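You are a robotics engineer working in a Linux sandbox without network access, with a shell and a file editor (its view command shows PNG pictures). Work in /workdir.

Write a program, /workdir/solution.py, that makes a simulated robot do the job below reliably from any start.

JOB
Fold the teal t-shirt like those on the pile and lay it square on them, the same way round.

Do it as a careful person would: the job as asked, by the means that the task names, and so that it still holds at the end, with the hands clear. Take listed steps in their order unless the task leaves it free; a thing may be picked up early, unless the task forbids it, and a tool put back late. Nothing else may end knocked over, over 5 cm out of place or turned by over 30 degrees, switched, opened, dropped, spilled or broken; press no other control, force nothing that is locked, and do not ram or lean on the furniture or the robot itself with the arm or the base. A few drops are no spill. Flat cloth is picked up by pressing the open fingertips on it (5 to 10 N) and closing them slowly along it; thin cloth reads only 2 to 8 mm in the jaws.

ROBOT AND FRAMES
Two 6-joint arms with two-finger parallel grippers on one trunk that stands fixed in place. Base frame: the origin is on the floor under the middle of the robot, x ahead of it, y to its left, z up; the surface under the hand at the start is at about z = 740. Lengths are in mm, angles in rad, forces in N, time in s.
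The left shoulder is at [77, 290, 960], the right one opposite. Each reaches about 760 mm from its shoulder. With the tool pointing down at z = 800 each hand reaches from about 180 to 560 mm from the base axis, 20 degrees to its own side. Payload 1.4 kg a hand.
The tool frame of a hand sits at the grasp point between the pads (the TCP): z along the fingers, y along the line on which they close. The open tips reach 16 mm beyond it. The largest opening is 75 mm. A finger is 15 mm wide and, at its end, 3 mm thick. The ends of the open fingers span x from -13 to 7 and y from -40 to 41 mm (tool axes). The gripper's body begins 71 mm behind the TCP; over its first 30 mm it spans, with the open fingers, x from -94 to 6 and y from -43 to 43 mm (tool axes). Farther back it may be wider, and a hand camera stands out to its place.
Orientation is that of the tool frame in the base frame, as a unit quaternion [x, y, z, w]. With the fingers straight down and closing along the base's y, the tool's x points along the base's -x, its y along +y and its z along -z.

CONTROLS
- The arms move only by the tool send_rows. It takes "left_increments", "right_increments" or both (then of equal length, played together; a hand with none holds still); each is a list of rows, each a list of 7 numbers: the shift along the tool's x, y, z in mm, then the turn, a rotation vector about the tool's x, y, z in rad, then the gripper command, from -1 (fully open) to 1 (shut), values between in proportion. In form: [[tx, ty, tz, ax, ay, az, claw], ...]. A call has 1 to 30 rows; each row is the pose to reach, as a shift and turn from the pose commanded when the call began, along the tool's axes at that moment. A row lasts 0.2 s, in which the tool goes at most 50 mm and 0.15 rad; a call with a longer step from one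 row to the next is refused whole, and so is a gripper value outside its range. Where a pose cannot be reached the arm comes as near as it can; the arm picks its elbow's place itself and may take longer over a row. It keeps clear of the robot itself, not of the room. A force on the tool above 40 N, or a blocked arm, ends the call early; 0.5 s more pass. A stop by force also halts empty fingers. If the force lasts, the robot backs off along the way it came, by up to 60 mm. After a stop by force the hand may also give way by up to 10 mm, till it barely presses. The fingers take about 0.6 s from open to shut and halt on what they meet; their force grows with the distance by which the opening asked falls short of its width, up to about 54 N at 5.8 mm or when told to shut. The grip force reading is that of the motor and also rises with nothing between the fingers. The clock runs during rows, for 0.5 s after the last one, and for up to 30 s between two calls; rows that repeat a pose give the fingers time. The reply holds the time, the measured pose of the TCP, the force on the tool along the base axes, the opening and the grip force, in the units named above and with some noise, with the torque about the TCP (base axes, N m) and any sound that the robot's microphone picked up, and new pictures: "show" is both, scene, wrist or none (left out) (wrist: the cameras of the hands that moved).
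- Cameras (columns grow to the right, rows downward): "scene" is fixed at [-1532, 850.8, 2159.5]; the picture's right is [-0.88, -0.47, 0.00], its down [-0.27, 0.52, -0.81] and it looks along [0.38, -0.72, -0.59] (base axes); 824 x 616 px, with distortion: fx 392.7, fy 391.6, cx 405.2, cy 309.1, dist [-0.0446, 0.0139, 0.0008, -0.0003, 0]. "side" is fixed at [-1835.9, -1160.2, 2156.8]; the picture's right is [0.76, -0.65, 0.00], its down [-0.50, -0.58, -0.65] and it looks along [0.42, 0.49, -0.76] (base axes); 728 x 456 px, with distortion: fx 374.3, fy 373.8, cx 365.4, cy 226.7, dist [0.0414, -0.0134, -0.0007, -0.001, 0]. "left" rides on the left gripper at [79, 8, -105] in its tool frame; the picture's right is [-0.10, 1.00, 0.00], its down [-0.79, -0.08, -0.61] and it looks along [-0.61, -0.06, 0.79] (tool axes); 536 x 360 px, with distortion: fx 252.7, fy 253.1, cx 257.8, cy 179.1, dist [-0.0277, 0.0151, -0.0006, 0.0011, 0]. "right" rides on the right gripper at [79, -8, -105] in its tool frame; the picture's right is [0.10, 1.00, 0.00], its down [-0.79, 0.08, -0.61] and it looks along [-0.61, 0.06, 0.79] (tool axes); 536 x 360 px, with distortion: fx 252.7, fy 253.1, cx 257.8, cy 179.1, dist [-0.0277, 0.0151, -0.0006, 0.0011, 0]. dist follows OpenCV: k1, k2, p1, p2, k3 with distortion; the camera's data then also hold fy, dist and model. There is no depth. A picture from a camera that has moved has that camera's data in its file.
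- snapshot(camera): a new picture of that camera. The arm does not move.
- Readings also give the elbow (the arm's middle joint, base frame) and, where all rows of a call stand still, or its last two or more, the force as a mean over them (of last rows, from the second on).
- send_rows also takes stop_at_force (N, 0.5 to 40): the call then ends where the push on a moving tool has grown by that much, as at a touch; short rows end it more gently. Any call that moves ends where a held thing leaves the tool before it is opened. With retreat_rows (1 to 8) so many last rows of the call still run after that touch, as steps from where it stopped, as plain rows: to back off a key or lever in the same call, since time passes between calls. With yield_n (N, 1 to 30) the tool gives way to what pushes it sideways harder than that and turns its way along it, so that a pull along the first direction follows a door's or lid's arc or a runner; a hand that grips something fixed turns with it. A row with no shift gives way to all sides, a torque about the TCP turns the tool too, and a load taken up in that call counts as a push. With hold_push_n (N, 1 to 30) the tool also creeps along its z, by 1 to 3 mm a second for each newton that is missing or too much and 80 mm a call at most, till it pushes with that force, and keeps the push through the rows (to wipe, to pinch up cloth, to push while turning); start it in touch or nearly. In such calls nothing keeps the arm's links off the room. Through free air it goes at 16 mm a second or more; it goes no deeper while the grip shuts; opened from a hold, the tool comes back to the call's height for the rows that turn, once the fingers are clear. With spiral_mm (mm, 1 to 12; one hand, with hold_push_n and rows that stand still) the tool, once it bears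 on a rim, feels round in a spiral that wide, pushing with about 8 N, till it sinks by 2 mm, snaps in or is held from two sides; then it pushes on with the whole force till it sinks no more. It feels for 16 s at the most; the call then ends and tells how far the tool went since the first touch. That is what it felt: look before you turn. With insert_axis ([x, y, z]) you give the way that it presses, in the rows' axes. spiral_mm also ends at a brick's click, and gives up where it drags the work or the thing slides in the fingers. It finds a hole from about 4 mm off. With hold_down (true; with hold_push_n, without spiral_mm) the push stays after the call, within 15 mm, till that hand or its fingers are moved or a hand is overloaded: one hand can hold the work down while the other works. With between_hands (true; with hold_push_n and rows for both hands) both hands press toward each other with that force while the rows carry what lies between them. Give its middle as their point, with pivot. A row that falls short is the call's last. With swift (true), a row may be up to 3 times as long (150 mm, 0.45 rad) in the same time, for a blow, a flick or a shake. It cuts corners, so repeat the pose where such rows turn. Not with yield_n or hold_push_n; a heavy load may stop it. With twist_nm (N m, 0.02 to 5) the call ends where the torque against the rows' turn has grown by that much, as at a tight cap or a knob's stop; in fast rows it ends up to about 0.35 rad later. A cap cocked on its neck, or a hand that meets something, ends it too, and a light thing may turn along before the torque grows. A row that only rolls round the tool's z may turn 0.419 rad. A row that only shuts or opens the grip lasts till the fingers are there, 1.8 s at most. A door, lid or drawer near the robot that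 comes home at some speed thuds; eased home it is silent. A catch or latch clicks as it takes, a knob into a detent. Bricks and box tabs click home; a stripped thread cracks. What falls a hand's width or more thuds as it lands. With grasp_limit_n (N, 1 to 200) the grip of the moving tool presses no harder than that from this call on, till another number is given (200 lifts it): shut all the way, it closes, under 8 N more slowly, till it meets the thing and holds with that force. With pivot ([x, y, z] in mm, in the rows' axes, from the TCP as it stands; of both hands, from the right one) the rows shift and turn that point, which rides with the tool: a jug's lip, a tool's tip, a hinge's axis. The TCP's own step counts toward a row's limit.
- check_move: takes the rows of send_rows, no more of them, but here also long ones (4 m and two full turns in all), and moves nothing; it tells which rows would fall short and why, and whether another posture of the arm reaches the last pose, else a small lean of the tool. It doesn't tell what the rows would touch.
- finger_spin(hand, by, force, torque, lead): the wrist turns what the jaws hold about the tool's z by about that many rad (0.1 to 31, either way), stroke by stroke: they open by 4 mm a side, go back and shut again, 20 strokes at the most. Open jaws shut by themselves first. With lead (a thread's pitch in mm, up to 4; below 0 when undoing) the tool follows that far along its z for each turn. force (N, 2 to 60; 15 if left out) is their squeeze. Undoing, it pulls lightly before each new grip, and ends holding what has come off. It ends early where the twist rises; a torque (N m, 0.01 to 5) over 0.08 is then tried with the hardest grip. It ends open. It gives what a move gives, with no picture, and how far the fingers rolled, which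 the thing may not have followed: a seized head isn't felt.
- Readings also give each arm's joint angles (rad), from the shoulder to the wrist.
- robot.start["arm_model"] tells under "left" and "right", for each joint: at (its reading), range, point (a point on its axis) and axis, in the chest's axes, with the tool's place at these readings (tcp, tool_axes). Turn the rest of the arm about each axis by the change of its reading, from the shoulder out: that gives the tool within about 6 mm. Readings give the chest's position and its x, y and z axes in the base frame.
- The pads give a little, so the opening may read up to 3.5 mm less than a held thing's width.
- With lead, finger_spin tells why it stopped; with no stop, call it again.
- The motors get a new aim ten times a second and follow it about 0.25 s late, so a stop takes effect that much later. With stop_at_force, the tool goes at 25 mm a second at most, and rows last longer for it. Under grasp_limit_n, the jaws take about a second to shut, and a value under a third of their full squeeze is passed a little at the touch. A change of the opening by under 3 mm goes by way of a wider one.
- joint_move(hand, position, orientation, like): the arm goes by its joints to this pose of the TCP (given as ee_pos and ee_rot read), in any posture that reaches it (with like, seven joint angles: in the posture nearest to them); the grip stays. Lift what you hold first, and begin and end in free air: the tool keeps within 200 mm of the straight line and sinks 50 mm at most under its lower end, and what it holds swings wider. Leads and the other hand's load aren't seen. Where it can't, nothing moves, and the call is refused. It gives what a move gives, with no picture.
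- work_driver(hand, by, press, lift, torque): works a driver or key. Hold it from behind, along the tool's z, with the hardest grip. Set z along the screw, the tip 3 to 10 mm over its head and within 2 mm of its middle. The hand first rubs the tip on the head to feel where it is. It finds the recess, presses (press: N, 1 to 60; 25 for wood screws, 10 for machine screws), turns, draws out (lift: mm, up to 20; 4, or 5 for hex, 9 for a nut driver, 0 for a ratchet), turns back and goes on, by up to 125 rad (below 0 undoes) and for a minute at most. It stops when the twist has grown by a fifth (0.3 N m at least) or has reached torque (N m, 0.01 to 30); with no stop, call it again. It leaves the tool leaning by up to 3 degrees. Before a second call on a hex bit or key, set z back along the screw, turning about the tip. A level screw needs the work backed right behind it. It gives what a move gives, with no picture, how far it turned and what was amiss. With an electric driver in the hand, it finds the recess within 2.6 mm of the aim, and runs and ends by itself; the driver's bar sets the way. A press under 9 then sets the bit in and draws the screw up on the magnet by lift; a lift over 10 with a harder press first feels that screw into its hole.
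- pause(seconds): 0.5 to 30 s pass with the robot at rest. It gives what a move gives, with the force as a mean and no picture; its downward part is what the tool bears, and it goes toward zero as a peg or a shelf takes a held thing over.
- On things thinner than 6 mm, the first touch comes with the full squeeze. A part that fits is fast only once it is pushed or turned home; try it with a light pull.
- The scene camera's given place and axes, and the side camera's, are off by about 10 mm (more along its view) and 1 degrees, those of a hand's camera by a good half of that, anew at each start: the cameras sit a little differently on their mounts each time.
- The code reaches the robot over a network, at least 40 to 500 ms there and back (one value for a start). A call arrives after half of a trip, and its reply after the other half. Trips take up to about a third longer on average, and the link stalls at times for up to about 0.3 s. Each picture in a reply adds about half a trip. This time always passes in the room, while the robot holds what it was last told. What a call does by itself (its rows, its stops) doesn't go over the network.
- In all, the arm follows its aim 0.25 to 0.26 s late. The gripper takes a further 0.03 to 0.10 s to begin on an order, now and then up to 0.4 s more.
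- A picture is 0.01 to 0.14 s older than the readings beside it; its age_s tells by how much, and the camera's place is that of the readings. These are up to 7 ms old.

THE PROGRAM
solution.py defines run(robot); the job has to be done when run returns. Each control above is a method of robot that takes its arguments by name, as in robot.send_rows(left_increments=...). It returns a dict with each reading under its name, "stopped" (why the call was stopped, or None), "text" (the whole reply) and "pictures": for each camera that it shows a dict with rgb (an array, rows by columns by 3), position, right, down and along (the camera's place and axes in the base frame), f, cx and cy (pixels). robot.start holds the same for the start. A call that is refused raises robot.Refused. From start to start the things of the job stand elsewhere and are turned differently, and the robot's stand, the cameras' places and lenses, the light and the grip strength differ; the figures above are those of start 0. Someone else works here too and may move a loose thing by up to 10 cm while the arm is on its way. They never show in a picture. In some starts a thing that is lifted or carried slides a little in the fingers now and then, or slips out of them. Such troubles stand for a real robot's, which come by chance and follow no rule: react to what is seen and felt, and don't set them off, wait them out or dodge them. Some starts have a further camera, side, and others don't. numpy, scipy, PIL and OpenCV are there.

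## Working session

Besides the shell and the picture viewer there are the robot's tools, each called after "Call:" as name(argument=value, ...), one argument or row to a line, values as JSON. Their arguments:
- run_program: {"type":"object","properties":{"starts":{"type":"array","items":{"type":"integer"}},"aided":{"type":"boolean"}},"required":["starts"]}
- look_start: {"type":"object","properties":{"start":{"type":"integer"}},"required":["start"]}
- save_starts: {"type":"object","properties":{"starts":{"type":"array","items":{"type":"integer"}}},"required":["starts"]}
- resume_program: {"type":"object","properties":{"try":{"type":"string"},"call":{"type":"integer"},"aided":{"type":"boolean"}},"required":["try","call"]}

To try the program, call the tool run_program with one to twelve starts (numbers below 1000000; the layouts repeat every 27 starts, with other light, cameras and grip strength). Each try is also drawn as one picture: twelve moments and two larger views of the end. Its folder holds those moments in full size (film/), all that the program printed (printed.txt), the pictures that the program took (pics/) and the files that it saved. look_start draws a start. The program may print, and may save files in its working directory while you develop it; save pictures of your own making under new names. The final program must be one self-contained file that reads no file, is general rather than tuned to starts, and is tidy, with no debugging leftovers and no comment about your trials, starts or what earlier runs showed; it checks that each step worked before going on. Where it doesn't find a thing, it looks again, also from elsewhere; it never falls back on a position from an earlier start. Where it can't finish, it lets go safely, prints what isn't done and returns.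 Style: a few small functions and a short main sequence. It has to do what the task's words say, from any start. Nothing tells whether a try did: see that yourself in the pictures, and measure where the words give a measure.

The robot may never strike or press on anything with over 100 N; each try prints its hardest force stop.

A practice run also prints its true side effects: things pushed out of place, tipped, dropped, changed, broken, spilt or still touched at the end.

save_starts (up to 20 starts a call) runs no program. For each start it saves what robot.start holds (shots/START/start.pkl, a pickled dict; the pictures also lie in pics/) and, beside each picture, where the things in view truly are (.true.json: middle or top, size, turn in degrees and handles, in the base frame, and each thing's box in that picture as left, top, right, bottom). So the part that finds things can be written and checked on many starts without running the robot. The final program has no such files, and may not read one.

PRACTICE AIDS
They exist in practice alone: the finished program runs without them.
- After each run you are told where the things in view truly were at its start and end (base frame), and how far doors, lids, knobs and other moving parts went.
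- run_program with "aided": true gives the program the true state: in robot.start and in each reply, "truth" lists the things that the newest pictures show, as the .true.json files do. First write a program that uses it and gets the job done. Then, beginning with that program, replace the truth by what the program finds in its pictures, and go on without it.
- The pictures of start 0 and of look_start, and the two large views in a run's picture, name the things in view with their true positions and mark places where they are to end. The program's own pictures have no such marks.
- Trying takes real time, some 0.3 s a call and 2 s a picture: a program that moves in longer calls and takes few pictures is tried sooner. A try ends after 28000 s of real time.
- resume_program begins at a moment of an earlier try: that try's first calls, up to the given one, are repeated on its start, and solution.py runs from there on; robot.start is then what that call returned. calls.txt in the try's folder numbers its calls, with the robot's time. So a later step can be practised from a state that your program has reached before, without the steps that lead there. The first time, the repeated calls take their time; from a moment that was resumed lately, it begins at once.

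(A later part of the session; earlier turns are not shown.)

```bash
cd /workdir && cat src/e_fold.py src/f_stack.py
```

```text
# ---------------------------------------------------------------- gripping

def press(arms, poses, force=7.0):
    """Lowers the fingertips till they bear on the table; returns how deep each hand is aimed."""
    depth = {hand: -2.0 for hand in poses}
    for slack in (2, 2, 2, 2, 2, 3, 4):
        arms.move({h: [raised(poses[h], -depth[h])] for h in poses}, step=7, rest=1, pressing=True)
        lacking = {h: force - arms.push(h) for h in poses if force - arms.push(h) > slack}
        if not lacking or arms.fell_short:
            return depth
        for hand in lacking:
            depth[hand] += min(1.3 * lacking[hand] + 1, 7)
    raise Trouble("the fingers did not find the table")


def check_grips(arms, hands):
    if not all(arms.holds(hand) for hand in hands):
        raise Trouble("the cloth is not in the fingers")


def take_edge(arms, shirt, grips, span=45.0, bite=36.0, height=3.0):
    """Pinches the cloth across its edge: one finger comes down beside it, the other on it.

    `grips` gives each hand's pose at the edge and the way into the cloth. Returns by how much
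    each hand found the edge shifted."""
    shift = {hand: 0.0 for hand in grips}

    def at(hand, gap, inside):
        pose, inward = grips[hand]
        slope = abs(pose.axes[2, 1])
        way = inward * np.sqrt(1 - slope ** 2) + slope * UP
        return Pose(pose.tip + shift[hand] + inside * inward + gap / 2 * way, pose.axes, gap)

    empty = list(grips)
    for _ in range(3):
        views = arms.move({h: [raised(at(h, span, -9), 40 + height)] for h in empty}, rest=2, look=True)
        shift.update({v.hand: edge_shift(v, shirt, grips[v.hand][0].tip, height) for v in views})
        for hand in empty:
            hand.taken_from = (at(hand, 0, bite - 8), -grips[hand][1])
        with suppress(Trouble):
            arms.move({h: [raised(at(h, span, -9), 32)] for h in empty}, step=10)
            depth = press(arms, {h: at(h, span, -9) for h in empty})
            arms.move({h: [raised(at(h, 0, bite), -depth[h])] for h in empty}, rows=6, rest=1, pressing=True)
        empty = [hand for hand in grips if not arms.holds(hand)]
        if not empty:
            return shift
        arms.move({h: [raised(h.pose, 30, max(h.gap, 24))] for h in empty}, step=10)
        arms.settle(empty)
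    raise Trouble("the fingers do not get hold of the cloth")


def slide(arms, strokes):
    """Presses on the shirt and pushes it over the table, each hand from its first pose to its second."""
    arms.move({h: [raised(strokes[h][0], 90) if h in strokes else stand_by(h)] for h in arms.hands})
    arms.move({h: [raised(start, 22)] for h, (start, _) in strokes.items()})
    depth = press(arms, {h: start for h, (start, _) in strokes.items()})
    arms.move({h: [raised(end, -depth[h])] for h, (_, end) in strokes.items()}, step=14, rest=1)
    arms.move({h: [raised(end, 20), raised(end, 65)] for h, (_, end) in strokes.items()})


def swing(arms, routes, step):
    """Carries cloth over. If that is cut short, what is still held is laid down all the same."""
    try:
        arms.move(routes, step)
    except Trouble:
        arms.move({hand: route[-2:] for hand, route in routes.items()}, step)


def brush_off(hand, way):
    """The poses that let a flap go and stroke its end flat in the direction `way`."""
    return [hand.reaching(hand.pose.tip + ahead * way + up * UP, hand.pose.axes, 24)
            for ahead, up in ((8, 9), (36, 9), (30, 50))]


def let_go(arms):
    """Lays back whatever is held, opens the hands and takes them up and apart."""
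    held = {hand: hand.taken_from for hand in arms.hands if arms.holds(hand) and hand.taken_from}
    with suppress(Trouble):
        if held:
            arms.move({h: [between(h.pose, raised(pose, 60), 0.5), raised(pose, 10), raised(pose, 12, 24)]
                       for h, (pose, _) in held.items()}, step=20, rows=3)
            arms.move({h: brush_off(h, outward) for h, (_, outward) in held.items()}, step=16)
    for lift, rows in ((8, 3), (70, 1)):
        with suppress(Trouble):
            arms.move({h: [raised(h.pose, lift * (h.pose.tip[2] < 900), max(h.gap, 24))]
                       for h in arms.hands}, rows=rows)
    for hand in sorted(arms.hands, key=lambda h: h.sign * h.pose.tip[1]):
        with suppress(Trouble):
            arms.move({hand: [Pose(np.array([350, hand.sign * 190, 920.0]), pointing(0), OPEN)]})
    arms.settle(arms.hands)


# ---------------------------------------------------------------- the steps

def next_side(shirt):
    """The side to fold in next: that whose hem corner the opposite hand reaches best."""
    return min(shirt.spread, key=lambda side: shirt.frame.at(0, side * 166) @ [-0.5, side, 0])


def draw_out(arms, shirt):
    """Slides the shirt away from the trunk by its shoulders, if its hem is too near to fold."""
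    def lacking():
        return WORK_X - shirt.frame.at(0, next_side(shirt) * 166)[0]

    if lacking() < 24:
        return shirt
    way = np.array([lacking() - 10, 0, 0])
    ends = {h: h.reaching(shirt.frame.at(380, h.sign * 125) + way, pointing(0), 20) for h in arms.hands}
    slide(arms, {h: (end._replace(tip=end.tip - way), end) for h, end in ends.items()})
    shirt = locate(arms, shirt._replace(frame=shirt.frame._replace(x=shirt.frame.x + way[0])))
    if lacking() > 34:
        raise Trouble("the shirt did not slide")
    return shirt


def fold_side(arms, shirt):
    """Folds a side in with its sleeve: the hand of that side takes the cuff, the other reaches
    across for the hem's corner. As they lift, they draw the shirt squarely before the robot."""
    frame, side = shirt.frame, next_side(shirt)
    near, far = arms.hands[::side]
    goal = Frame(WORK_X, side * (50 if len(shirt.spread) == 2 else 8), 0)
    along = {near: 330, far: 28 + max(0, 208 - frame.at(28, side * 150)[0])}
    edge, crease, shift = {near: 254.5, far: 166}, 85, {near: 0.0, far: 0.0}

    def at(hand, frame, across, height, lean, roll=0.0):
        tip = frame.at(along[hand], side * across, height) + shift[hand]
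        back, bent = (np.interp(tip[0], [235, 290], [-13, -5]), 0.62) if hand is far else (0, 0.95)
        return hand.reaching(tip, tilted(frame.yaw, back, side * lean, side * roll), 0, bent=bent)

    def swung(hand, frame, angle):
        out, up, _ = (edge[hand] - 30 - crease) * heading(angle)
        share = angle / 180
        lean, roll = (36, 0) if hand is far else (-14 * share, 10 - 35 * share)
        return at(hand, frame, crease + out, 8 + 0.8 * up + 10 * share, lean, roll)

    hem, cuff = at(far, frame, edge[far], 0, -3), at(near, frame, edge[near], 0, -6, 10)
    arms.move({near: [Pose(np.array([430, side * 400, 920.0]), pointing(0), 45)],
               far: [Pose(np.array([310, hem.tip[1] - side * 70, 820.0]), hem.axes, 45)]})
    shift.update(take_edge(arms, shirt, {far: (hem, heading(frame.yaw - side * 90))}))
    arms.move({far: [raised(far.pose, 18), at(far, frame, edge[far] - 38, 14, 36)]})
    arms.move({near: [raised(cuff, 130, 45)]})
    shift.update(take_edge(arms, shirt, {near: (cuff, heading(frame.yaw - side * 80))}))
    arms.move({h: [swung(h, frame, 12), swung(h, frame.toward(goal, 0.3), 26), swung(h, goal, 26),
                   swung(h, goal, 50), swung(h, goal, 70)] for h in along}, step=20)
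    check_grips(arms, along)
    swing(arms, {h: [swung(h, goal, angle) for angle in (90, 110, 125, 140, 155, 170, 180)] for h in along}, 25)
    arms.move({h: [raised(h.pose, 3, 24)] for h in along}, rows=3)
    arms.move({far: [far.pose._replace(tip=far.pose.tip - 50 * far.pose.axes[:, 2]),
                     Pose(np.array([320, -side * 170, 860.0]), pointing(0), OPEN)]})
    with suppress(Trouble):
        arms.move({near: brush_off(near, heading(goal.yaw - side * 90))}, step=16)
    return locate(arms, shirt._replace(frame=goal, spread=tuple(s for s in shirt.spread if s != side)))


def fold_in_half(arms, shirt):
    """Takes the hem in both hands and lays it just short of the collar."""
    frame, hem, landing = shirt.frame, shirt.start, 418

    def at(hand, along, height):
        return hand.reaching(frame.at(along, hand.sign * 62, height),
                             tilted(frame.yaw, 0, -hand.sign * 28, -hand.sign * 90), 0)

    def swung(hand, angle):
        back, up, _ = ((landing - hem) / 2 - 30) * heading(angle)
        return at(hand, (landing + hem) / 2 - back, 10 + 0.75 * up + 24 * angle / 180)

    grips = {h: (at(h, hem, 0), heading(frame.yaw)) for h in arms.hands}
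    arms.move({h: [Pose(pose.tip + [70, h.sign * 20, 90], pose.axes, 45)] for h, (pose, _) in grips.items()})
    take_edge(arms, shirt, grips, height=6)
    arms.move({h: [swung(h, angle) for angle in (5, 20, 40, 60, 80, 100)] for h in grips}, step=28)
    check_grips(arms, grips)
    swing(arms, {h: [swung(h, angle) for angle in (120, 140, 160, 170, 180)] for h in grips}, 28)
    arms.move({h: [raised(h.pose, 3, 24)] for h in grips}, rows=3)
    with suppress(Trouble):
        arms.move({h: brush_off(h, heading(frame.yaw)) for h in grips}, step=16)
    return locate(arms, shirt._replace(start=(landing + hem) / 2 + 10))


def clear_of_beam(frame, margin):
    """The place for a folded shirt, moved ahead if a corner would touch the robot's cross-beam."""
    lacking = BEAM_X + margin + np.abs(heading(frame.yaw)) @ [112, 80, 0] - frame.x
    return frame.moved(max(lacking, 0), 0)


def bring_to_pile(arms, shirt):
    """Slides and turns the folded shirt till it lies side by side with the pile."""
    hand, pile = find_pile(arms, shirt)
    shirt, goal = shirt._replace(beside=pile), clear_of_beam(pile.moved(0, -hand.sign * 252), 25)
    for _ in range(4):
        middle = shirt.middle
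        if np.hypot(*goal.local(middle.at(0, 0))) < 25 and abs(goal.yaw - middle.yaw) < 12:
            return shirt
        stroke = (middle, middle.toward(goal, 1.07))        # the cloth lags behind the fingers
        slide(arms, {hand: [hand.reaching(frame.at(-20, 0, 12), pointing(frame.yaw), 60, heading(frame.yaw - 90))
                            for frame in stroke]})
        shirt = locate(arms, shirt._replace(frame=goal.moved(-(shirt.start + 445) / 2, 0)))
    raise Trouble("the folded shirt did not slide")


def reach_over(hand, frame, along, onward, height, lean, gap=0.0, ahead=0.0):
    """A pose over a folded shirt. `onward` and `lean` count toward the hand's own side."""
    tip = frame.at(along, hand.sign * onward, height)
    tip[0] = max(tip[0], BEAM_X + 45)
    axes = tilted(frame.yaw, ahead + np.interp(tip[0], [220, 280], [-12, 10]), -hand.sign * lean)
    return hand.reaching(tip, axes, gap, heading(frame.yaw - 90), 0.8)


def lay_on_pile(arms, shirt):
    """Takes the side of the folded shirt that is farther from the pile, turns the shirt over like a
    page and draws it up onto the pile. Its other side stays down, so that no flap falls open."""
    hand, pile = find_pile(arms, shirt)
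    middle, goal, half = shirt.middle, clear_of_beam(pile.moved(3, 0), 10), shirt.width / 2
    edge, end = reach_over(hand, middle, 0, -half, 0, -5), half - 37
    ahead = max(0, np.degrees(np.arcsin(edge.axes[:, 2] @ heading(middle.yaw))) - 10)

    def at(frame, *place):      # keeps the lean with which the edge is reached, so as not to twist it
        return reach_over(hand, frame, 0, *place, ahead=ahead)

    arms.move({hand: [at(middle, -half, 120, -5, 65)]})
    take_edge(arms, shirt, {hand: (edge, heading(middle.yaw + hand.sign * 90))}, 65, 25, 10)
    arms.move({hand: [at(middle, 28 - half, 25, -5)]}, step=20)
    check_grips(arms, [hand])
    hand.taken_from = None
    over = [at(middle, 50 - half, 63, 0), at(middle, 90 - half, 101, 5),
            at(middle, half - 50, 115, 10), at(middle, half + 10, 115, 15)]
    onto = [at(goal, -90, PILE_TOP + 63, 20), at(goal, -30, PILE_TOP + 68, 25),
            at(goal, end - 20, PILE_TOP + 50, 25), at(goal, end, PILE_TOP + 18, 25)]
    swing(arms, {hand: over + onto}, 22)
    arms.move({hand: [raised(hand.pose, 2, 30)]}, rows=3)
    arms.move({hand: [at(goal, end + 25, PILE_TOP + 42, 25, 30), at(goal, end + 25, PILE_TOP + 90, 20, 30)]}, step=14)
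    smooth(arms, hand, goal)
    check_stack(arms, hand, pile)


def smooth(arms, hand, frame):
    """Strokes the shirt on the pile flat toward the two corners that were lifted."""
    for inner, outer in ((45, 70), (-50, -88)):
        stroke = ((inner, 0, 85), (inner, 5, 36), (outer, 100, 26), (outer, 105, 85))
        with suppress(Trouble):
            arms.move({hand: [reach_over(hand, frame, along, onward, PILE_TOP + up, 20)
                              for along, onward, up in stroke]}, step=16)


def check_stack(arms, hand, pile):
    """Sees to it that no cloth lies beside the pile and that the print is uppermost in its middle."""
    view = look_down(arms, hand, pile)
    rim = edge_points(view, PILE_TOP + 8, lambda p: np.median(outside(pile.local(p), FOLDED)) < 250)
    if len(rim) < 40 or np.percentile(outside(pile.local(rim), FOLDED), 90) > 35:
        raise Trouble("the shirt does not lie within the pile's edges")
    rgb, camera = view.rgb, hand.camera(view)
    pale = np.argwhere((cloth_mask(rgb) == 0) & (rgb.min(2) > 1.2 * np.median(rgb[cloth_mask(rgb) > 0, 1])))
    marks = pile.local(on_level(camera, rays(camera, pale[::2, ::-1]), PILE_TOP + 25))
    marks = marks[outside(marks, FOLDED) < -20]
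    if len(marks) < 60 or abs(marks[:, 1].mean()) > 30:
        raise Trouble("the print does not lie uppermost in the middle of the pile")


def attempt(arms, step, shirt):
    """Does a step; where it fails, lets go, finds the shirt again and repeats it."""
    arms.settle(arms.hands)
    for _ in range(3):
        try:
            return step(arms, shirt)
        except Trouble as trouble:
            print(f"Trying again: {trouble}.")
            let_go(arms)
            shirt = locate(arms, shirt)
    return step(arms, shirt)


def run(robot):
    arms = Arms(robot)
    undone = "the shirt is not folded and not on the pile"
    try:
        shirt = survey(arms)
        for step in (draw_out, fold_side, fold_side, fold_in_half):
            shirt = attempt(arms, step, shirt)
        undone = "the shirt is folded but does not lie square on the pile"
        shirt = attempt(arms, bring_to_pile, shirt)
        attempt(arms, lay_on_pile, shirt)
    except (Trouble, robot.Refused) as trouble:
        let_go(arms)
        print(f"Not done: {undone} ({trouble}).")
```

```bash
cd /workdir && cat dev/x5.py; echo ------; cat dev/x7.py; echo -----; cat dev/final.sh; echo ----; cat dev/mk.sh; echo; cat dev/u0.py; cat dev/v1.py; ls runs | tail -40
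```

```text
import pickle,glob,re,sys
exec(''.join(open(f).read() for f in sorted(glob.glob('/workdir/dev/src_034/[a-f]_*.py'))))
np.set_printoptions(precision=1,suppress=True,linewidth=200)
class FH:
    def camera(s,v): return v.picture
old_edges=cloth_edges
def new_edges(rgb):
    red, steps, patches = rgb[..., 0], np.arange(-5, 5.1, 0.5), []
    for contour in cv2.findContours(cloth_mask(rgb), cv2.RETR_EXTERNAL, cv2.CHAIN_APPROX_NONE)[0]:
        if len(contour) < 60: continue
        line = gaussian_filter1d(contour[:, 0].astype(float), 2, axis=0, mode="wrap")
        normal = (np.roll(line, -1, 0) - np.roll(line, 1, 0))[:, ::-1] * [-1, 1]
        normal /= np.linalg.norm(normal, axis=1, keepdims=True) + 1e-9
        probes = line[:, None] + normal[:, None] * steps[:, None]
        level = map_coordinates(red, [probes[..., 1], probes[..., 0]], order=1, mode="nearest")
        inner, outer = level[:, :3].mean(1), level[:, -4:].mean(1)
        dark = np.clip((outer[:, None] - level) / np.maximum(outer - inner, 1)[:, None], 0, 1)
        top=line[:, 1] < 0.37 * len(red)
        lit = (outer > 1.7 * inner) & (outer > np.where(top, 45, 90))
        clear = ((lit|top) & (line > 6).all(1) & (line < [red.shape[1] - 7, red.shape[0] - 7]).all(1))
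        if clear.sum() > 12:
            patches.append((line + normal * (lit*(0.5 * dark.sum(1) - 5.25))[:, None])[clear])
    return patches
num=lambda s:np.array(s.split(),float)
rows=[]
for r in sorted(glob.glob('runs/03[239]_start*')):
    try: hands={h['side']:h for h in pickle.load(open(r+'/mark_pack.pkl','rb'))['hands']}
    except Exception: continue
    F=sorted(glob.glob(r+'/v*_take_edge_?.pkl')); L=open(r+'/log.txt').read().split('\n'); k=0; aims=[]
    for l in L:
        m=re.match(r"< (?:locate|survey) \['\[(.*?)\]', \[(.*?)\], ([\d.]+), (-?[\d.]+)",l)
        if m: s=Shirt(Frame(*num(m[1])),eval('['+m[2]+']'),float(m[3]),float(m[4]))
        if 'take_edge' in l and 'aim' in l: aims=dict(re.findall(r'([lr]) aim \[(.*?)\]',l))
        if 'fit edge_shift' in l and k<len(F):
            cam,rgb,side=pickle.load(open(F[k],'rb')); v=View(FH(),None,Camera(*cam),(rgb*hands[side].get('balance',1)).astype(np.float32))
            spot=num(aims[side[0]]); spot[2]=740; res=[]
            for cloth_edges in (old_edges,new_edges):
                H=10 if s.halved else 3 if s.spread else 6
                p=edge_points(v,H,most=1000); n=(np.linalg.norm(p-spot,axis=1)<75).sum()
                try: sh=edge_shift(v,s,spot,H)[:2]
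                except Trouble: sh=np.full(2,np.nan)
                res+=[n,*sh]
            rows.append([k,*res]); 
            if not np.hypot(res[1]-res[4],res[2]-res[5])<6 or res[0]<45: print(F[k],np.array(res))
            k+=1
rows=np.array(rows)
for k in range(7):
    a=rows[rows[:,0]==k]; print(k,len(a),'old n',np.percentile(a[:,1],[0,10,50]),'new n',np.percentile(a[:,4],[0,10,50]),'diff mean',np.nanmean(a[:,5:7]-a[:,2:4],0),'sd',np.nanstd(a[:,5:7]-a[:,2:4],0))
------
import re,glob,sys,numpy as np
for r in sys.argv[1:]:
    f=r+'/log.txt'; L=open(f).read()
    try:
        i=L.index('> fold_in_half'); t=eval(re.findall(r"truth (\{.*\})",L[:i])[-1]); loc=re.findall(r"< locate (.*)",L[:i])[-1]
        j=L.index('< press',i)
    except ValueError: continue
    c=np.array(t['corners']); h=c[np.argsort(c[:,0])[:2]]; h=h[np.argsort(-h[:,1])]
    line=L[:j].strip().split('\n')[-1]
    a={s:np.array(x.split(),float)+np.array(e.split(),float) for s,x,e in re.findall(r'([lr]) aim \[(.*?)\] err \[(.*?)\]',line)}
    w=re.findall(r' w([\d.]+)',L[j:].split('\n')[1])
    print(f[5:-8].ljust(14),'hem',h[0],h[1],'width',h[0,1]-h[1,1],'inside l %.0f r %.0f apart %.0f'%(h[0,1]-a['l'][1],a['r'][1]-h[1,1],a['l'][1]-a['r'][1]),w,loc[:38])
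-----
#!/bin/bash
cd /workdir; cat src/[a-f]_*.py | python3 -c "
import sys,re; sys.stdout.write(re.sub(r'\n{4,}','\n\n\n',sys.stdin.read()))" > solution.py; python3 -m py_compile solution.py; wc -l solution.py; md5sum solution.py; date
----
#!/bin/bash
cd /workdir; cat src/[a-f]_*.py dev/harness.py dev/hooks.py "$@" > solution.py; python3 -m py_compile solution.py; date

def begin(robot, path):
    arms, d = resume(robot, path)
    s = d['shirt']; shirt = Shirt(Frame(*s[0]), *s[1:])
    return arms, locate(arms, shirt)
def snap(arms, name, hand=None):
    hand = hand or arms.left
    r = arms.robot.snapshot(camera=hand.side); NSHOT[0] += 1
    cv2.imwrite(f's{NSHOT[0]:02d}_{name}.png', r['pictures'][hand.side]['rgb'][::-1, ::-1, ::-1][110:])
OBS = Pose(np.array([390, 160, 890.]), pointing(-55, 58), OPEN)
_smooth=smooth
def smooth(arms,hand,frame):
    try: check_stack(arms,hand,frame)
    except Trouble: pass
    arms.move({hand:[reach_over(hand,frame,45,0,PILE_TOP+110,20)]})
    _smooth(arms,hand,frame)
_bring=bring_to_pile
def bring_to_pile(arms, shirt):
    if not os.path.exists('mark_pack.pkl'): mark(arms,'pack',shirt=[tuple(shirt.frame),*shirt[1:]])
    return _bring(arms,shirt)
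042_start0
043_start1006
043_start44
043_start46
043_start50
044_start1026
044_start1027
044_start1028
044_start1029
044_start1030
044_start1031
044_start1032
044_start1033
044_start1034
044_start1050
044_start1051
044_start1052
045_start1026
046_start1026
047_start1026
048_start1026
049_start1026
050_start1035
050_start1036
050_start1037
050_start1038
050_start1039
050_start1040
050_start1041
050_start1042
050_start1043
050_start1044
050_start1045
050_start1046
051_start1038
052_start1038
053_start1038
054_start1038
055_start1038
056_start1038
```

```bash
cd /workdir && ls -d runs/*/ | while read r; do [ -f $r/log.txt ] && grep -q '> fold_in_half' $r/log.txt && echo $r; done | tail -45 | xargs python3 dev/x7.py; cat dev/harness.py dev/hooks.py
```

```text
030_start21/   hem [241.  60. 754.] [262. -98. 754.] width 158.0 inside l 6 r 30 apart 122 ['5.0', '5.7'] ['[222.2  -7.    2.2]', [], 170.2, 11.
030_start22/   hem [252.  90. 744.] [238. -79. 753.] width 169.0 inside l 38 r 10 apart 122 ['8.3', '2.5'] ['[217.   -5.   -0.5]', [], 189.4, 16.
030_start23/   hem [229.  72. 747.] [231. -93. 742.] width 165.0 inside l 27 r 23 apart 115 ['3.1', '6.3'] ['[211.9 -12.9   0.9]', [], 192.6, 11.
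030_start24/   hem [241.  88. 756.] [226. -79. 742.] width 167.0 inside l 46 r 11 apart 110 ['7.4', '3.5'] ['[211.5  -4.7  -0.8]', [], 195.7, 14.
030_start3/    hem [238.  80. 747.] [229. -91. 752.] width 171.0 inside l 22 r 29 apart 120 ['3.5', '4.4'] ['[222.3  -3.4  -2.8]', [], 193.6, 7.2
030_start7/    hem [250.  78. 752.] [248. -89. 747.] width 167.0 inside l 23 r 26 apart 118 ['7.5', '6.0'] ['[219.4  -5.3  -0.4]', [], 192.9, 11.
032_start10/   hem [241.  81. 750.] [224. -78. 747.] width 159.0 inside l 42 r -7 apart 124 ['2.7', '0.0'] ['[209.6 -17.4   0.3]', [], 191.1, 21.
032_start11/   hem [243.  83. 747.] [229. -79. 748.] width 162.0 inside l 39 r 0 apart 122 ['2.6', '1.4'] ['[217.1 -10.5   0.3]', [], 188.0, 16.
032_start14/   hem [235.  83. 750.] [228. -78. 754.] width 161.0 inside l 32 r 18 apart 111 ['3.9', '3.8'] ['[217.5  -7.5  -0.7]', [], 189.4, 12.
032_start17/   hem [231.  80. 753.] [221. -77. 743.] width 157.0 inside l 24 r 24 apart 108 ['3.8', '3.3'] ['[207.1  -4.5  -0.5]', [], 187.6, 15.
032_start19/   hem [232.  74. 742.] [232. -78. 748.] width 152.0 inside l 29 r -3 apart 126 ['3.9', '1.7'] ['[213.5 -14.    1.6]', [], 181.9, 19.
032_start2/    hem [241.  85. 750.] [229. -87. 746.] width 172.0 inside l 33 r 24 apart 115 ['6.8', '4.7'] ['[224.4  -7.4  -0.8]', [], 188.5, 8.5
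032_start4/    hem [243.  80. 742.] [231. -88. 754.] width 168.0 inside l 32 r 18 apart 118 ['3.4', '3.4'] ['[221.8 -11.4  -0.3]', [], 194.3, 14.
032_start5/    hem [240.  69. 743.] [228. -85. 742.] width 154.0 inside l 10 r 20 apart 125 ['2.4', '2.3'] ['[220.7  -2.3  -1.4]', [], 187.7, 14.
032_start6/    hem [240.  82. 753.] [229. -99. 742.] width 181.0 inside l 34 r 22 apart 126 ['2.8', '3.1'] ['[218.5 -12.3  -1.9]', [], 203.1, 10.
032_start8/    hem [235.  76. 744.] [230. -97. 752.] width 173.0 inside l 24 r 28 apart 121 ['4.4', '3.6'] ['[220.7  -8.9  -0.7]', [], 189.9, 10.
032_start9/    hem [237.  70. 754.] [227. -91. 753.] width 161.0 inside l 25 r 16 apart 120 ['3.3', '2.7'] ['[215.8 -15.2   0.6]', [], 195.6, 14.
033_start28/   hem [238.  87. 750.] [228. -86. 746.] width 173.0 inside l 34 r 14 apart 125 ['6.4', '2.7'] ['[216.7  -9.    0.1]', [], 192.1, 15.
033_start30/   hem [231.  63. 743.] [ 231. -109.  752.] width 172.0 inside l 35 r 34 apart 103 ['2.7', '3.3'] ['[211.7 -22.5   1.3]', [], 194.4, 14.
033_start31/   hem [241.  87. 748.] [227. -86. 747.] width 173.0 inside l 23 r 23 apart 127 ['3.0', '3.2'] ['[228.    1.9  -3. ]', [], 192.1, 3.6
033_start32/   hem [240.  79. 745.] [234. -99. 753.] width 178.0 inside l 20 r 29 apart 129 ['5.2', '3.2'] ['[222.8  -4.5  -0.9]', [], 194.8, 13.
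033_start40/   hem [233.  62. 742.] [226. -92. 745.] width 154.0 inside l 23 r 6 apart 125 ['2.9', '2.5'] ['[211.2 -22.8   1.4]', [], 193.1, 19.
033_start43/   hem [238.  80. 753.] [230. -96. 751.] width 176.0 inside l 44 r 15 apart 117 ['4.7', '3.1'] ['[218.  -18.2   0.8]', [], 201.9, 15.
033_start46/   hem [234.  86. 751.] [224. -64. 754.] width 150.0 inside l 32 r -12 apart 131 ['2.6', '1.2'] ['[209.8  -8.4  -0.2]', [], 187.2, 17.
033_start48/   hem [224.  65. 743.] [240. -97. 749.] width 162.0 inside l 1 r 36 apart 125 ['1.8', '3.7'] ['[219.   -3.3   2. ]', [], 173.4, 9.2
033_start50/   hem [233.  69. 742.] [223. -86. 744.] width 155.0 inside l 20 r 38 apart 97 ['2.6', '4.0'] ['[206.4 -15.6   1. ]', [], 187.3, 22.
033_start51/   hem [238.  82. 753.] [229. -98. 746.] width 180.0 inside l 25 r 44 apart 110 ['3.9', '3.3'] ['[220.3  -4.1  -1. ]', [], 198.0, 12.
033_start53/   hem [235.  80. 743.] [227. -86. 744.] width 166.0 inside l 38 r 5 apart 122 ['2.6', '2.3'] ['[221.1 -16.9   0.7]', [], 188.2, 10.
039_start1002/ hem [237.  71. 753.] [224. -96. 742.] width 167.0 inside l 40 r 26 apart 102 ['5.0', '4.2'] ['[215.8 -24.    1.5]', [], 198.2, 16.
039_start1004/ hem [241.  69. 754.] [229. -98. 742.] width 167.0 inside l 15 r 26 apart 126 ['2.7', '2.9'] ['[220.8  -8.2  -0.7]', [], 190.5, 12.
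039_start1006/ hem [241.  78. 751.] [227. -82. 745.] width 160.0 inside l 22 r 10 apart 128 ['2.6', '2.6'] ['[214.2  -8.1   0.1]', [], 186.6, 18.
039_start1010/ hem [240.  81. 746.] [225. -88. 752.] width 169.0 inside l 31 r 22 apart 116 ['2.6', '3.7'] ['[215.4 -13.3  -0.7]', [], 193.0, 14.
039_start1012/ hem [239.  71. 742.] [226. -83. 744.] width 154.0 inside l 30 r 4 apart 120 ['2.9', '1.5'] ['[214.  -14.    0.8]', [], 186.2, 18.
039_start1015/ hem [234.  71. 742.] [226. -92. 749.] width 163.0 inside l 27 r 11 apart 125 ['3.8', '2.6'] ['[219.2 -18.4   1.8]', [], 197.7, 13.
039_start1017/ hem [237.  69. 745.] [233. -95. 742.] width 164.0 inside l 10 r 27 apart 128 ['3.6', '2.6'] ['[220.2  -2.2  -3.3]', [], 190.6, 13.
039_start1020/ hem [222.  77. 749.] [236. -90. 752.] width 167.0 inside l 8 r 37 apart 122 ['3.4', '3.0'] ['[214.6   4.7   1. ]', [], 187.1, 10.
039_start1024/ hem [242.  77. 752.] [234. -85. 754.] width 162.0 inside l 16 r 24 apart 122 ['5.5', '3.2'] ['[220.4  -2.5  -0.7]', [], 192.0, 15.
039_start1025/ hem [240.  92. 747.] [228. -72. 746.] width 164.0 inside l 26 r 26 apart 112 ['3.0', '6.8'] ['[219.2   4.   -1.7]', [], 176.3, 12.
039_start32/   hem [242.  67. 748.] [230. -96. 746.] width 163.0 inside l 33 r 8 apart 122 ['2.8', '2.8'] ['[215.6 -21.    2.6]', [], 196.7, 22.
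039_start57/   hem [233.  68. 742.] [224. -97. 742.] width 165.0 inside l 35 r 10 apart 120 ['2.6', '2.1'] ['[213.8 -24.5   1.7]', [], 198.6, 17.
043_start1006/ hem [239.  78. 753.] [227. -76. 746.] width 154.0 inside l 22 r -0 apart 132 ['3.5', '2.1'] ['[217.   -8.3   0.2]', [], 182.6, 14.
043_start44/   hem [228.  76. 746.] [219. -84. 748.] width 160.0 inside l 19 r 15 apart 126 ['3.5', '2.6'] ['[209.2  -4.6  -1.4]', [], 192.1, 13.
043_start46/   hem [227.  74. 752.] [220. -84. 749.] width 158.0 inside l 29 r 2 apart 127 ['3.4', '2.4'] ['[203.  -19.3   1.4]', [], 194.8, 20.
043_start50/   hem [237.  71. 746.] [219. -82. 744.] width 153.0 inside l 32 r 24 apart 98 ['2.8', '3.7'] ['[202.7 -12.5  -0.6]', [], 187.5, 20.

import pickle, time, os
np.set_printoptions(precision=1, suppress=True, linewidth=200)
def log(*a):
    with open('log.txt', 'a') as f: print(*a, file=f)
class Spy:
    def __init__(s, robot, n=0): s.r, s.n, s.start, s.last, s.Refused = robot, n, robot.start, robot.start, getattr(robot, 'Refused', KeyError)
    def __getattr__(s, k):
        def f(**kw):
            t = time.time(); r = getattr(s.r, k)(**kw); s.n += 1
            if 'clock' in r: s.last = r
            extra = [l for l in r['text'].split('\n') if not l.startswith(('left_', 'right_', 'chest', 'clock')) and 'joints allow' not in l]
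            log(f"[{s.n}] {k} t={r.get('clock')} real {time.time()-t:.0f}", *[f"{h[0]}:{r[h+'_ee_pos']} F{r[h+'_wrist_force']} w{r[h+'_gripper_width']}" for h in ('left', 'right') if h + '_increments' in kw and 'clock' in r], *extra)
            return r
        return f
def measured(arms, hand): return hand.pose_at(hand.read_joints(arms.reply))
Arms.measured = measured
def state(arms, tag=''):
    log('   ', tag, *[f"{h.side[0]} aim {h.pose.tip} err {arms.measured(h).tip - h.pose.tip} rot {np.degrees(turn_between(h.pose.axes, arms.measured(h).axes))}" for h in arms.hands])
def truth(arms):
    for t in arms.robot.last.get('truth', []):
        if t['name'] == 'teal t-shirt': log('    truth', {k: v for k, v in t.items() if k not in ('box', 'name')})
        elif t['name'].startswith('folded'): log('    pile', t['centre'], t.get('yaw'))
def mark(arms, name, **kw):
    pickle.dump(dict(hands=[dict(h.__dict__, taken_from=None) for h in arms.hands], n=arms.robot.n, **{k: tuple(v) if isinstance(v, Frame) else v for k, v in kw.items()}), open(f'mark_{name}.pkl', 'wb'))
    log('MARK', name, 'call', arms.robot.n)
def resume(robot, path):
    d = pickle.load(open(path, 'rb')); arms = Arms.__new__(Arms)
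    arms.robot, arms.reply = Spy(robot, d['n']), robot.start
    arms.hands = arms.left, arms.right = Hand.__new__(Hand), Hand.__new__(Hand)
    for h, v in zip(arms.hands, d['hands']): h.__dict__.update(v)
    for h in arms.hands:
        arms.reply = arms.robot.joint_move(hand=h.side, position=h.sent[0].tolist(), orientation=Rotation.from_matrix(h.sent[1]).as_quat().tolist())
    state(arms, 'resumed')
    return arms, d
NSHOT = [0]
def keep(views, name):
    for v in views:
        NSHOT[0] += 1
        pickle.dump((tuple(v.hand.camera(v)), v.picture['rgb'], v.hand.side), open(f'v{NSHOT[0]:02d}_{name}_{v.hand.side[0]}.pkl', 'wb'))
        cv2.imwrite(f'v{NSHOT[0]:02d}_{name}_{v.hand.side[0]}.png', v.picture['rgb'][..., ::-1])
    return views
def which(robot):
    """development only: tells the practice starts of one layout apart"""
    import glob
    key = int(robot.start['pictures']['left']['rgb'][::7, ::7].astype(int).sum()); best = []
    for f in glob.glob('/workdir/shots/*/start.pkl'):
        a = pickle.load(open(f, 'rb'))['pictures']['left']['rgb']
        best.append((np.abs(a.astype(int) - robot.start['pictures']['left']['rgb']).mean(), int(f.split('/')[-2])))
    log('start is', min(best)); return min(best)[1]

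_run = globals().get('run')
def print(*a, **k):
    import builtins
    builtins.print(*a, **k)
    if 'file' not in k: log('!', *a)
def main(robot): _run(Spy(robot))
def run(robot):
    import traceback
    try: main(robot)
    except Exception: log(traceback.format_exc()[-1500:])
def bones(hand, joints):
    tcp, axes, p, _ = hand.forward(joints)
    chain = [p[1], p[2], p[3], p[4], p[5], tcp - 85 * axes[:, 2] - 45 * axes[:, 0], tcp]
    pts = [a + t * (b - a) for a, b in zip(chain, chain[1:]) for t in np.linspace(0, 1, 12)]
    return np.array(pts)
def apart(L, jl, R, jr):
    d = np.linalg.norm(bones(L, jl)[:, None] - bones(R, jr), axis=2); i, j = np.unravel_index(d.argmin(), d.shape)
    return round(d.min()), round(i / 12, 1), round(j / 12, 1)
import sys
def brief(x):
    if isinstance(x, dict): return {getattr(k, 'side', k)[0]: brief(v) for k, v in x.items()}
    if isinstance(x, Frame): return str(np.array(x))
    if x is None: return x
    if isinstance(x, Hand): return x.side
    if isinstance(x, tuple): return [brief(v) for v in x]
    if isinstance(x, np.ndarray): return str(x) if x.size < 7 else 'miss' + str(np.percentile(x, [50, 90, 100]))
    return round(float(x), 1) if isinstance(x, (float, np.floating)) else x
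def traced(name):
    f = globals()[name]
    def g(*a, **k):
        log('>', name)
        try: r = f(*a, **k)
        except Trouble as t: log('<!', name, t); raise
        finally:
            if name in ('locate', 'survey', 'check_stack'): truth(a[0])
        log('<', name, brief(r))
        return r
    globals()[name] = g
def caller():
    f = sys._getframe(2)
    while f.f_code.co_name in ('move', 'move_', 'overview', 'look_down', 'g', 'seen'): f = f.f_back
    return f.f_code.co_name
_fitted = fitted
def fitted(*a, **k):
    r = _fitted(*a, **k)
    if caller() != 'fit_pile': log('    fit', caller(), brief(r))
    return r
_views, _move = Arms.views, Arms.move
Arms.views = lambda self, hands: keep(_views(self, hands), caller())
def move_(self, routes, *a, **k):
    try: return _move(self, routes, *a, **k)
    finally:
        a = apart(self.left, self.left.joints, self.right, self.right.joints)
        log('      ', caller(), *[f"{h.side[0]} aim {h.pose.tip} err {self.measured(h).tip - h.pose.tip}" for h in routes], *[f"POSTURE {h.side} {np.round(h.read_joints(self.reply), 2).tolist()} {np.round(h.joints, 2).tolist()}" for h in routes if np.abs(h.read_joints(self.reply) - h.joints).max() > 0.15], *(['apart', a[0], float(a[1]), float(a[2])] if a[0] < 170 else []))
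Arms.move = move_
for n in ('survey', 'locate', 'find_pile', 'press', 'take_edge', 'draw_out', 'fold_side', 'fold_in_half', 'bring_to_pile', 'lay_on_pile', 'check_stack', 'let_go'): traced(n)
```

```bash
cd /workdir && time python3 dev/x5.py; ls runs/051_start1038 runs/056_start1038 runs/050_start1038; cat runs/050_start1038/printed.txt
```

```text
runs/032_start10/v20_take_edge_r.pkl [ 49.   -5.   -0.  194.   -4.1  27.4]
runs/032_start10/v23_take_edge_l.pkl [ 65.    2.2   0.  215.    2.6  -6.1]
runs/032_start10/v24_take_edge_r.pkl [ 49.   -2.3  16.2 188.   -2.3  33.5]
runs/032_start11/v17_take_edge_l.pkl [ 62.    0.4   0.  219.    1.   -9. ]
runs/032_start11/v18_take_edge_r.pkl [ 49.   -4.2  -0.  205.   -2.6  17.9]
runs/032_start11/v22_take_edge_r.pkl [ 39.   -1.4   0.  191.   -0.4  17.8]
runs/032_start14/v18_take_edge_r.pkl [ 78.   -0.7   7.6 209.    0.2  13.6]
runs/032_start17/v15_take_edge_l.pkl [ 76.    2.1  -0.  219.    2.   -8.8]
runs/032_start19/v15_take_edge_l.pkl [ 70.   -6.5  -0.1 217.   -6.3 -13.4]
runs/032_start19/v16_take_edge_r.pkl [ 52.   -3.8  -0.1 196.   -4.   20. ]
runs/032_start2/v17_take_edge_l.pkl [ 81.    0.8  -0.  236.    0.6 -11.8]
runs/032_start4/v17_take_edge_l.pkl [ 83.    2.5  -0.  218.    2.  -12. ]
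runs/032_start4/v18_take_edge_r.pkl [ 92.   -3.6   2.6 227.   -2.7  13. ]
runs/032_start5/v17_take_edge_l.pkl [ 71.    2.8  -0.1 205.    2.5 -11.5]
runs/032_start5/v18_take_edge_r.pkl [ 65.   -9.5   0.1 229.   -7.8  16.2]
runs/032_start6/v17_take_edge_l.pkl [ 94.    3.4  -0.1 263.    3.1 -13.2]
runs/032_start6/v18_take_edge_r.pkl [ 53.    2.2  -0.1 199.    2.7  14.5]
runs/032_start8/v17_take_edge_l.pkl [ 88.    0.4  -0.  234.    0.2  -8.6]
runs/032_start8/v18_take_edge_r.pkl [ 58.   -2.1   0.  212.   -1.5   6.7]
runs/032_start9/v15_take_edge_l.pkl [ 88.    2.    0.  219.    1.5 -19.1]
runs/032_start9/v16_take_edge_r.pkl [100.   -5.7  14.3 207.   -6.1  22.6]
runs/033_start28/v16_take_edge_r.pkl [ 70.   -4.2  -0.  227.   -4.1  19.6]
runs/033_start31/v17_take_edge_l.pkl [ 70.    1.7  -0.1 221.    1.2 -13.8]
runs/033_start31/v18_take_edge_r.pkl [ 57.    1.3  -0.1 200.    1.7   7.3]
runs/033_start32/v17_take_edge_l.pkl [ 80.    2.2  -0.  219.    2.1  -6.6]
runs/033_start32/v18_take_edge_r.pkl [ 89.   -4.9   3.1 225.   -4.5  12.4]
runs/033_start40/v19_take_edge_l.pkl [ 83.    0.4   0.  226.    0.4 -12.1]
runs/033_start40/v20_take_edge_r.pkl [ 70.   -8.9   9.4 229.   -8.1  19.1]
runs/033_start43/v16_take_edge_r.pkl [ 74.   -2.2  -0.  242.   -2.1  19.4]
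runs/033_start46/v18_take_edge_r.pkl [ 71.   -3.2   0.  191.   -3.   24.1]
runs/033_start48/v17_take_edge_l.pkl [ 56.   -2.6  -0.1 207.   -1.8 -16. ]
runs/033_start50/v18_take_edge_r.pkl [113.   -6.8  17.4 228.   -7.6  29. ]
runs/033_start51/v15_take_edge_l.pkl [ 86.    0.   -0.  227.   -0.2 -10.8]
runs/033_start53/v16_take_edge_r.pkl [ 72.   -2.3   6.9 214.   -2.2  17. ]
runs/039_start1004/v17_take_edge_l.pkl [ 80.    3.9  -0.  218.    3.5 -11.4]
runs/039_start1004/v18_take_edge_r.pkl [ 65.   -6.8   0.  230.   -6.3  14.5]
runs/039_start1006/v15_take_edge_l.pkl [ 70.    3.    0.  202.    2.3 -20.8]
runs/039_start1006/v16_take_edge_r.pkl [ 66.   -8.6  -0.  235.   -7.9  17.6]
runs/039_start1012/v18_take_edge_r.pkl [ 60.   -7.8  -0.  225.   -7.7  23.2]
runs/039_start1015/v15_take_edge_l.pkl [ 81.   -4.8  -0.1 222.   -4.6  -8.6]
runs/039_start1015/v16_take_edge_r.pkl [ 62.   -6.4  -0.1 218.   -5.6  22.9]
runs/039_start1017/v17_take_edge_l.pkl [ 59.   -3.9   0.2 206.   -4.9 -18.5]
runs/039_start1017/v18_take_edge_r.pkl [ 71.   -2.4   0.1 241.   -1.9   7.8]
runs/039_start1020/v17_take_edge_l.pkl [ 60.   -3.9  -0.  215.   -3.2 -22. ]
runs/039_start1024/v17_take_edge_l.pkl [ 66.   -0.3   0.  212.   -0.2 -12.8]
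runs/039_start1025/v15_take_edge_l.pkl [ 67.    1.6  -0.  193.    1.  -10.4]
runs/039_start32/v18_take_edge_r.pkl [ 59.  -12.   -0.1 220.  -10.7  21.1]
runs/039_start57/v18_take_edge_r.pkl [ 65.   -7.4  -0.1 214.   -7.8  23.7]
0 34 old n [208.  225.2 239.5] new n [208.  225.2 239.5] diff mean [0. 0.] sd [0. 0.]
1 34 old n [177. 180. 196.] new n [177. 180. 196.] diff mean [0. 0.] sd [0. 0.]
2 34 old n [134.  174.3 205. ] new n [134.  174.3 205. ] diff mean [0. 0.] sd [0. 0.]
3 34 old n [165.  173.8 195. ] new n [165.  173.8 195. ] diff mean [0. 0.] sd [0. 0.]
4 34 old n [56.  63.2 81. ] new n [193.  206.3 220. ] diff mean [-0.1 -8.7] sd [0.4 6.4]
5 34 old n [49. 53. 70.] new n [186.  192.3 213.5] diff mean [ 0.4 11.9] sd [0.6 7.7]
6 33 old n [ 65.  124.8 155. ] new n [122. 129. 157.] diff mean [ 0.  -0.2] sd [0.2 1. ]
runs/050_start1038:
calls.txt
film
film.png
pics
printed.txt
solution.py

runs/051_start1038:
calls.txt
film
film.png
pics
printed.txt
solution.py
start.pkl

runs/056_start1038:
calls.txt
film
film.png
pics
printed.txt
solution.py
Trying again: the fingers do not get hold of the cloth.
Trying again: the fingers do not get hold of the cloth.
Trying again: the fingers do not get hold of the cloth.
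Not done: the shirt is not folded and not on the pile (the fingers do not get hold of the cloth).
real	0m8.414s
user	0m7.515s
sys	0m0.367s
```

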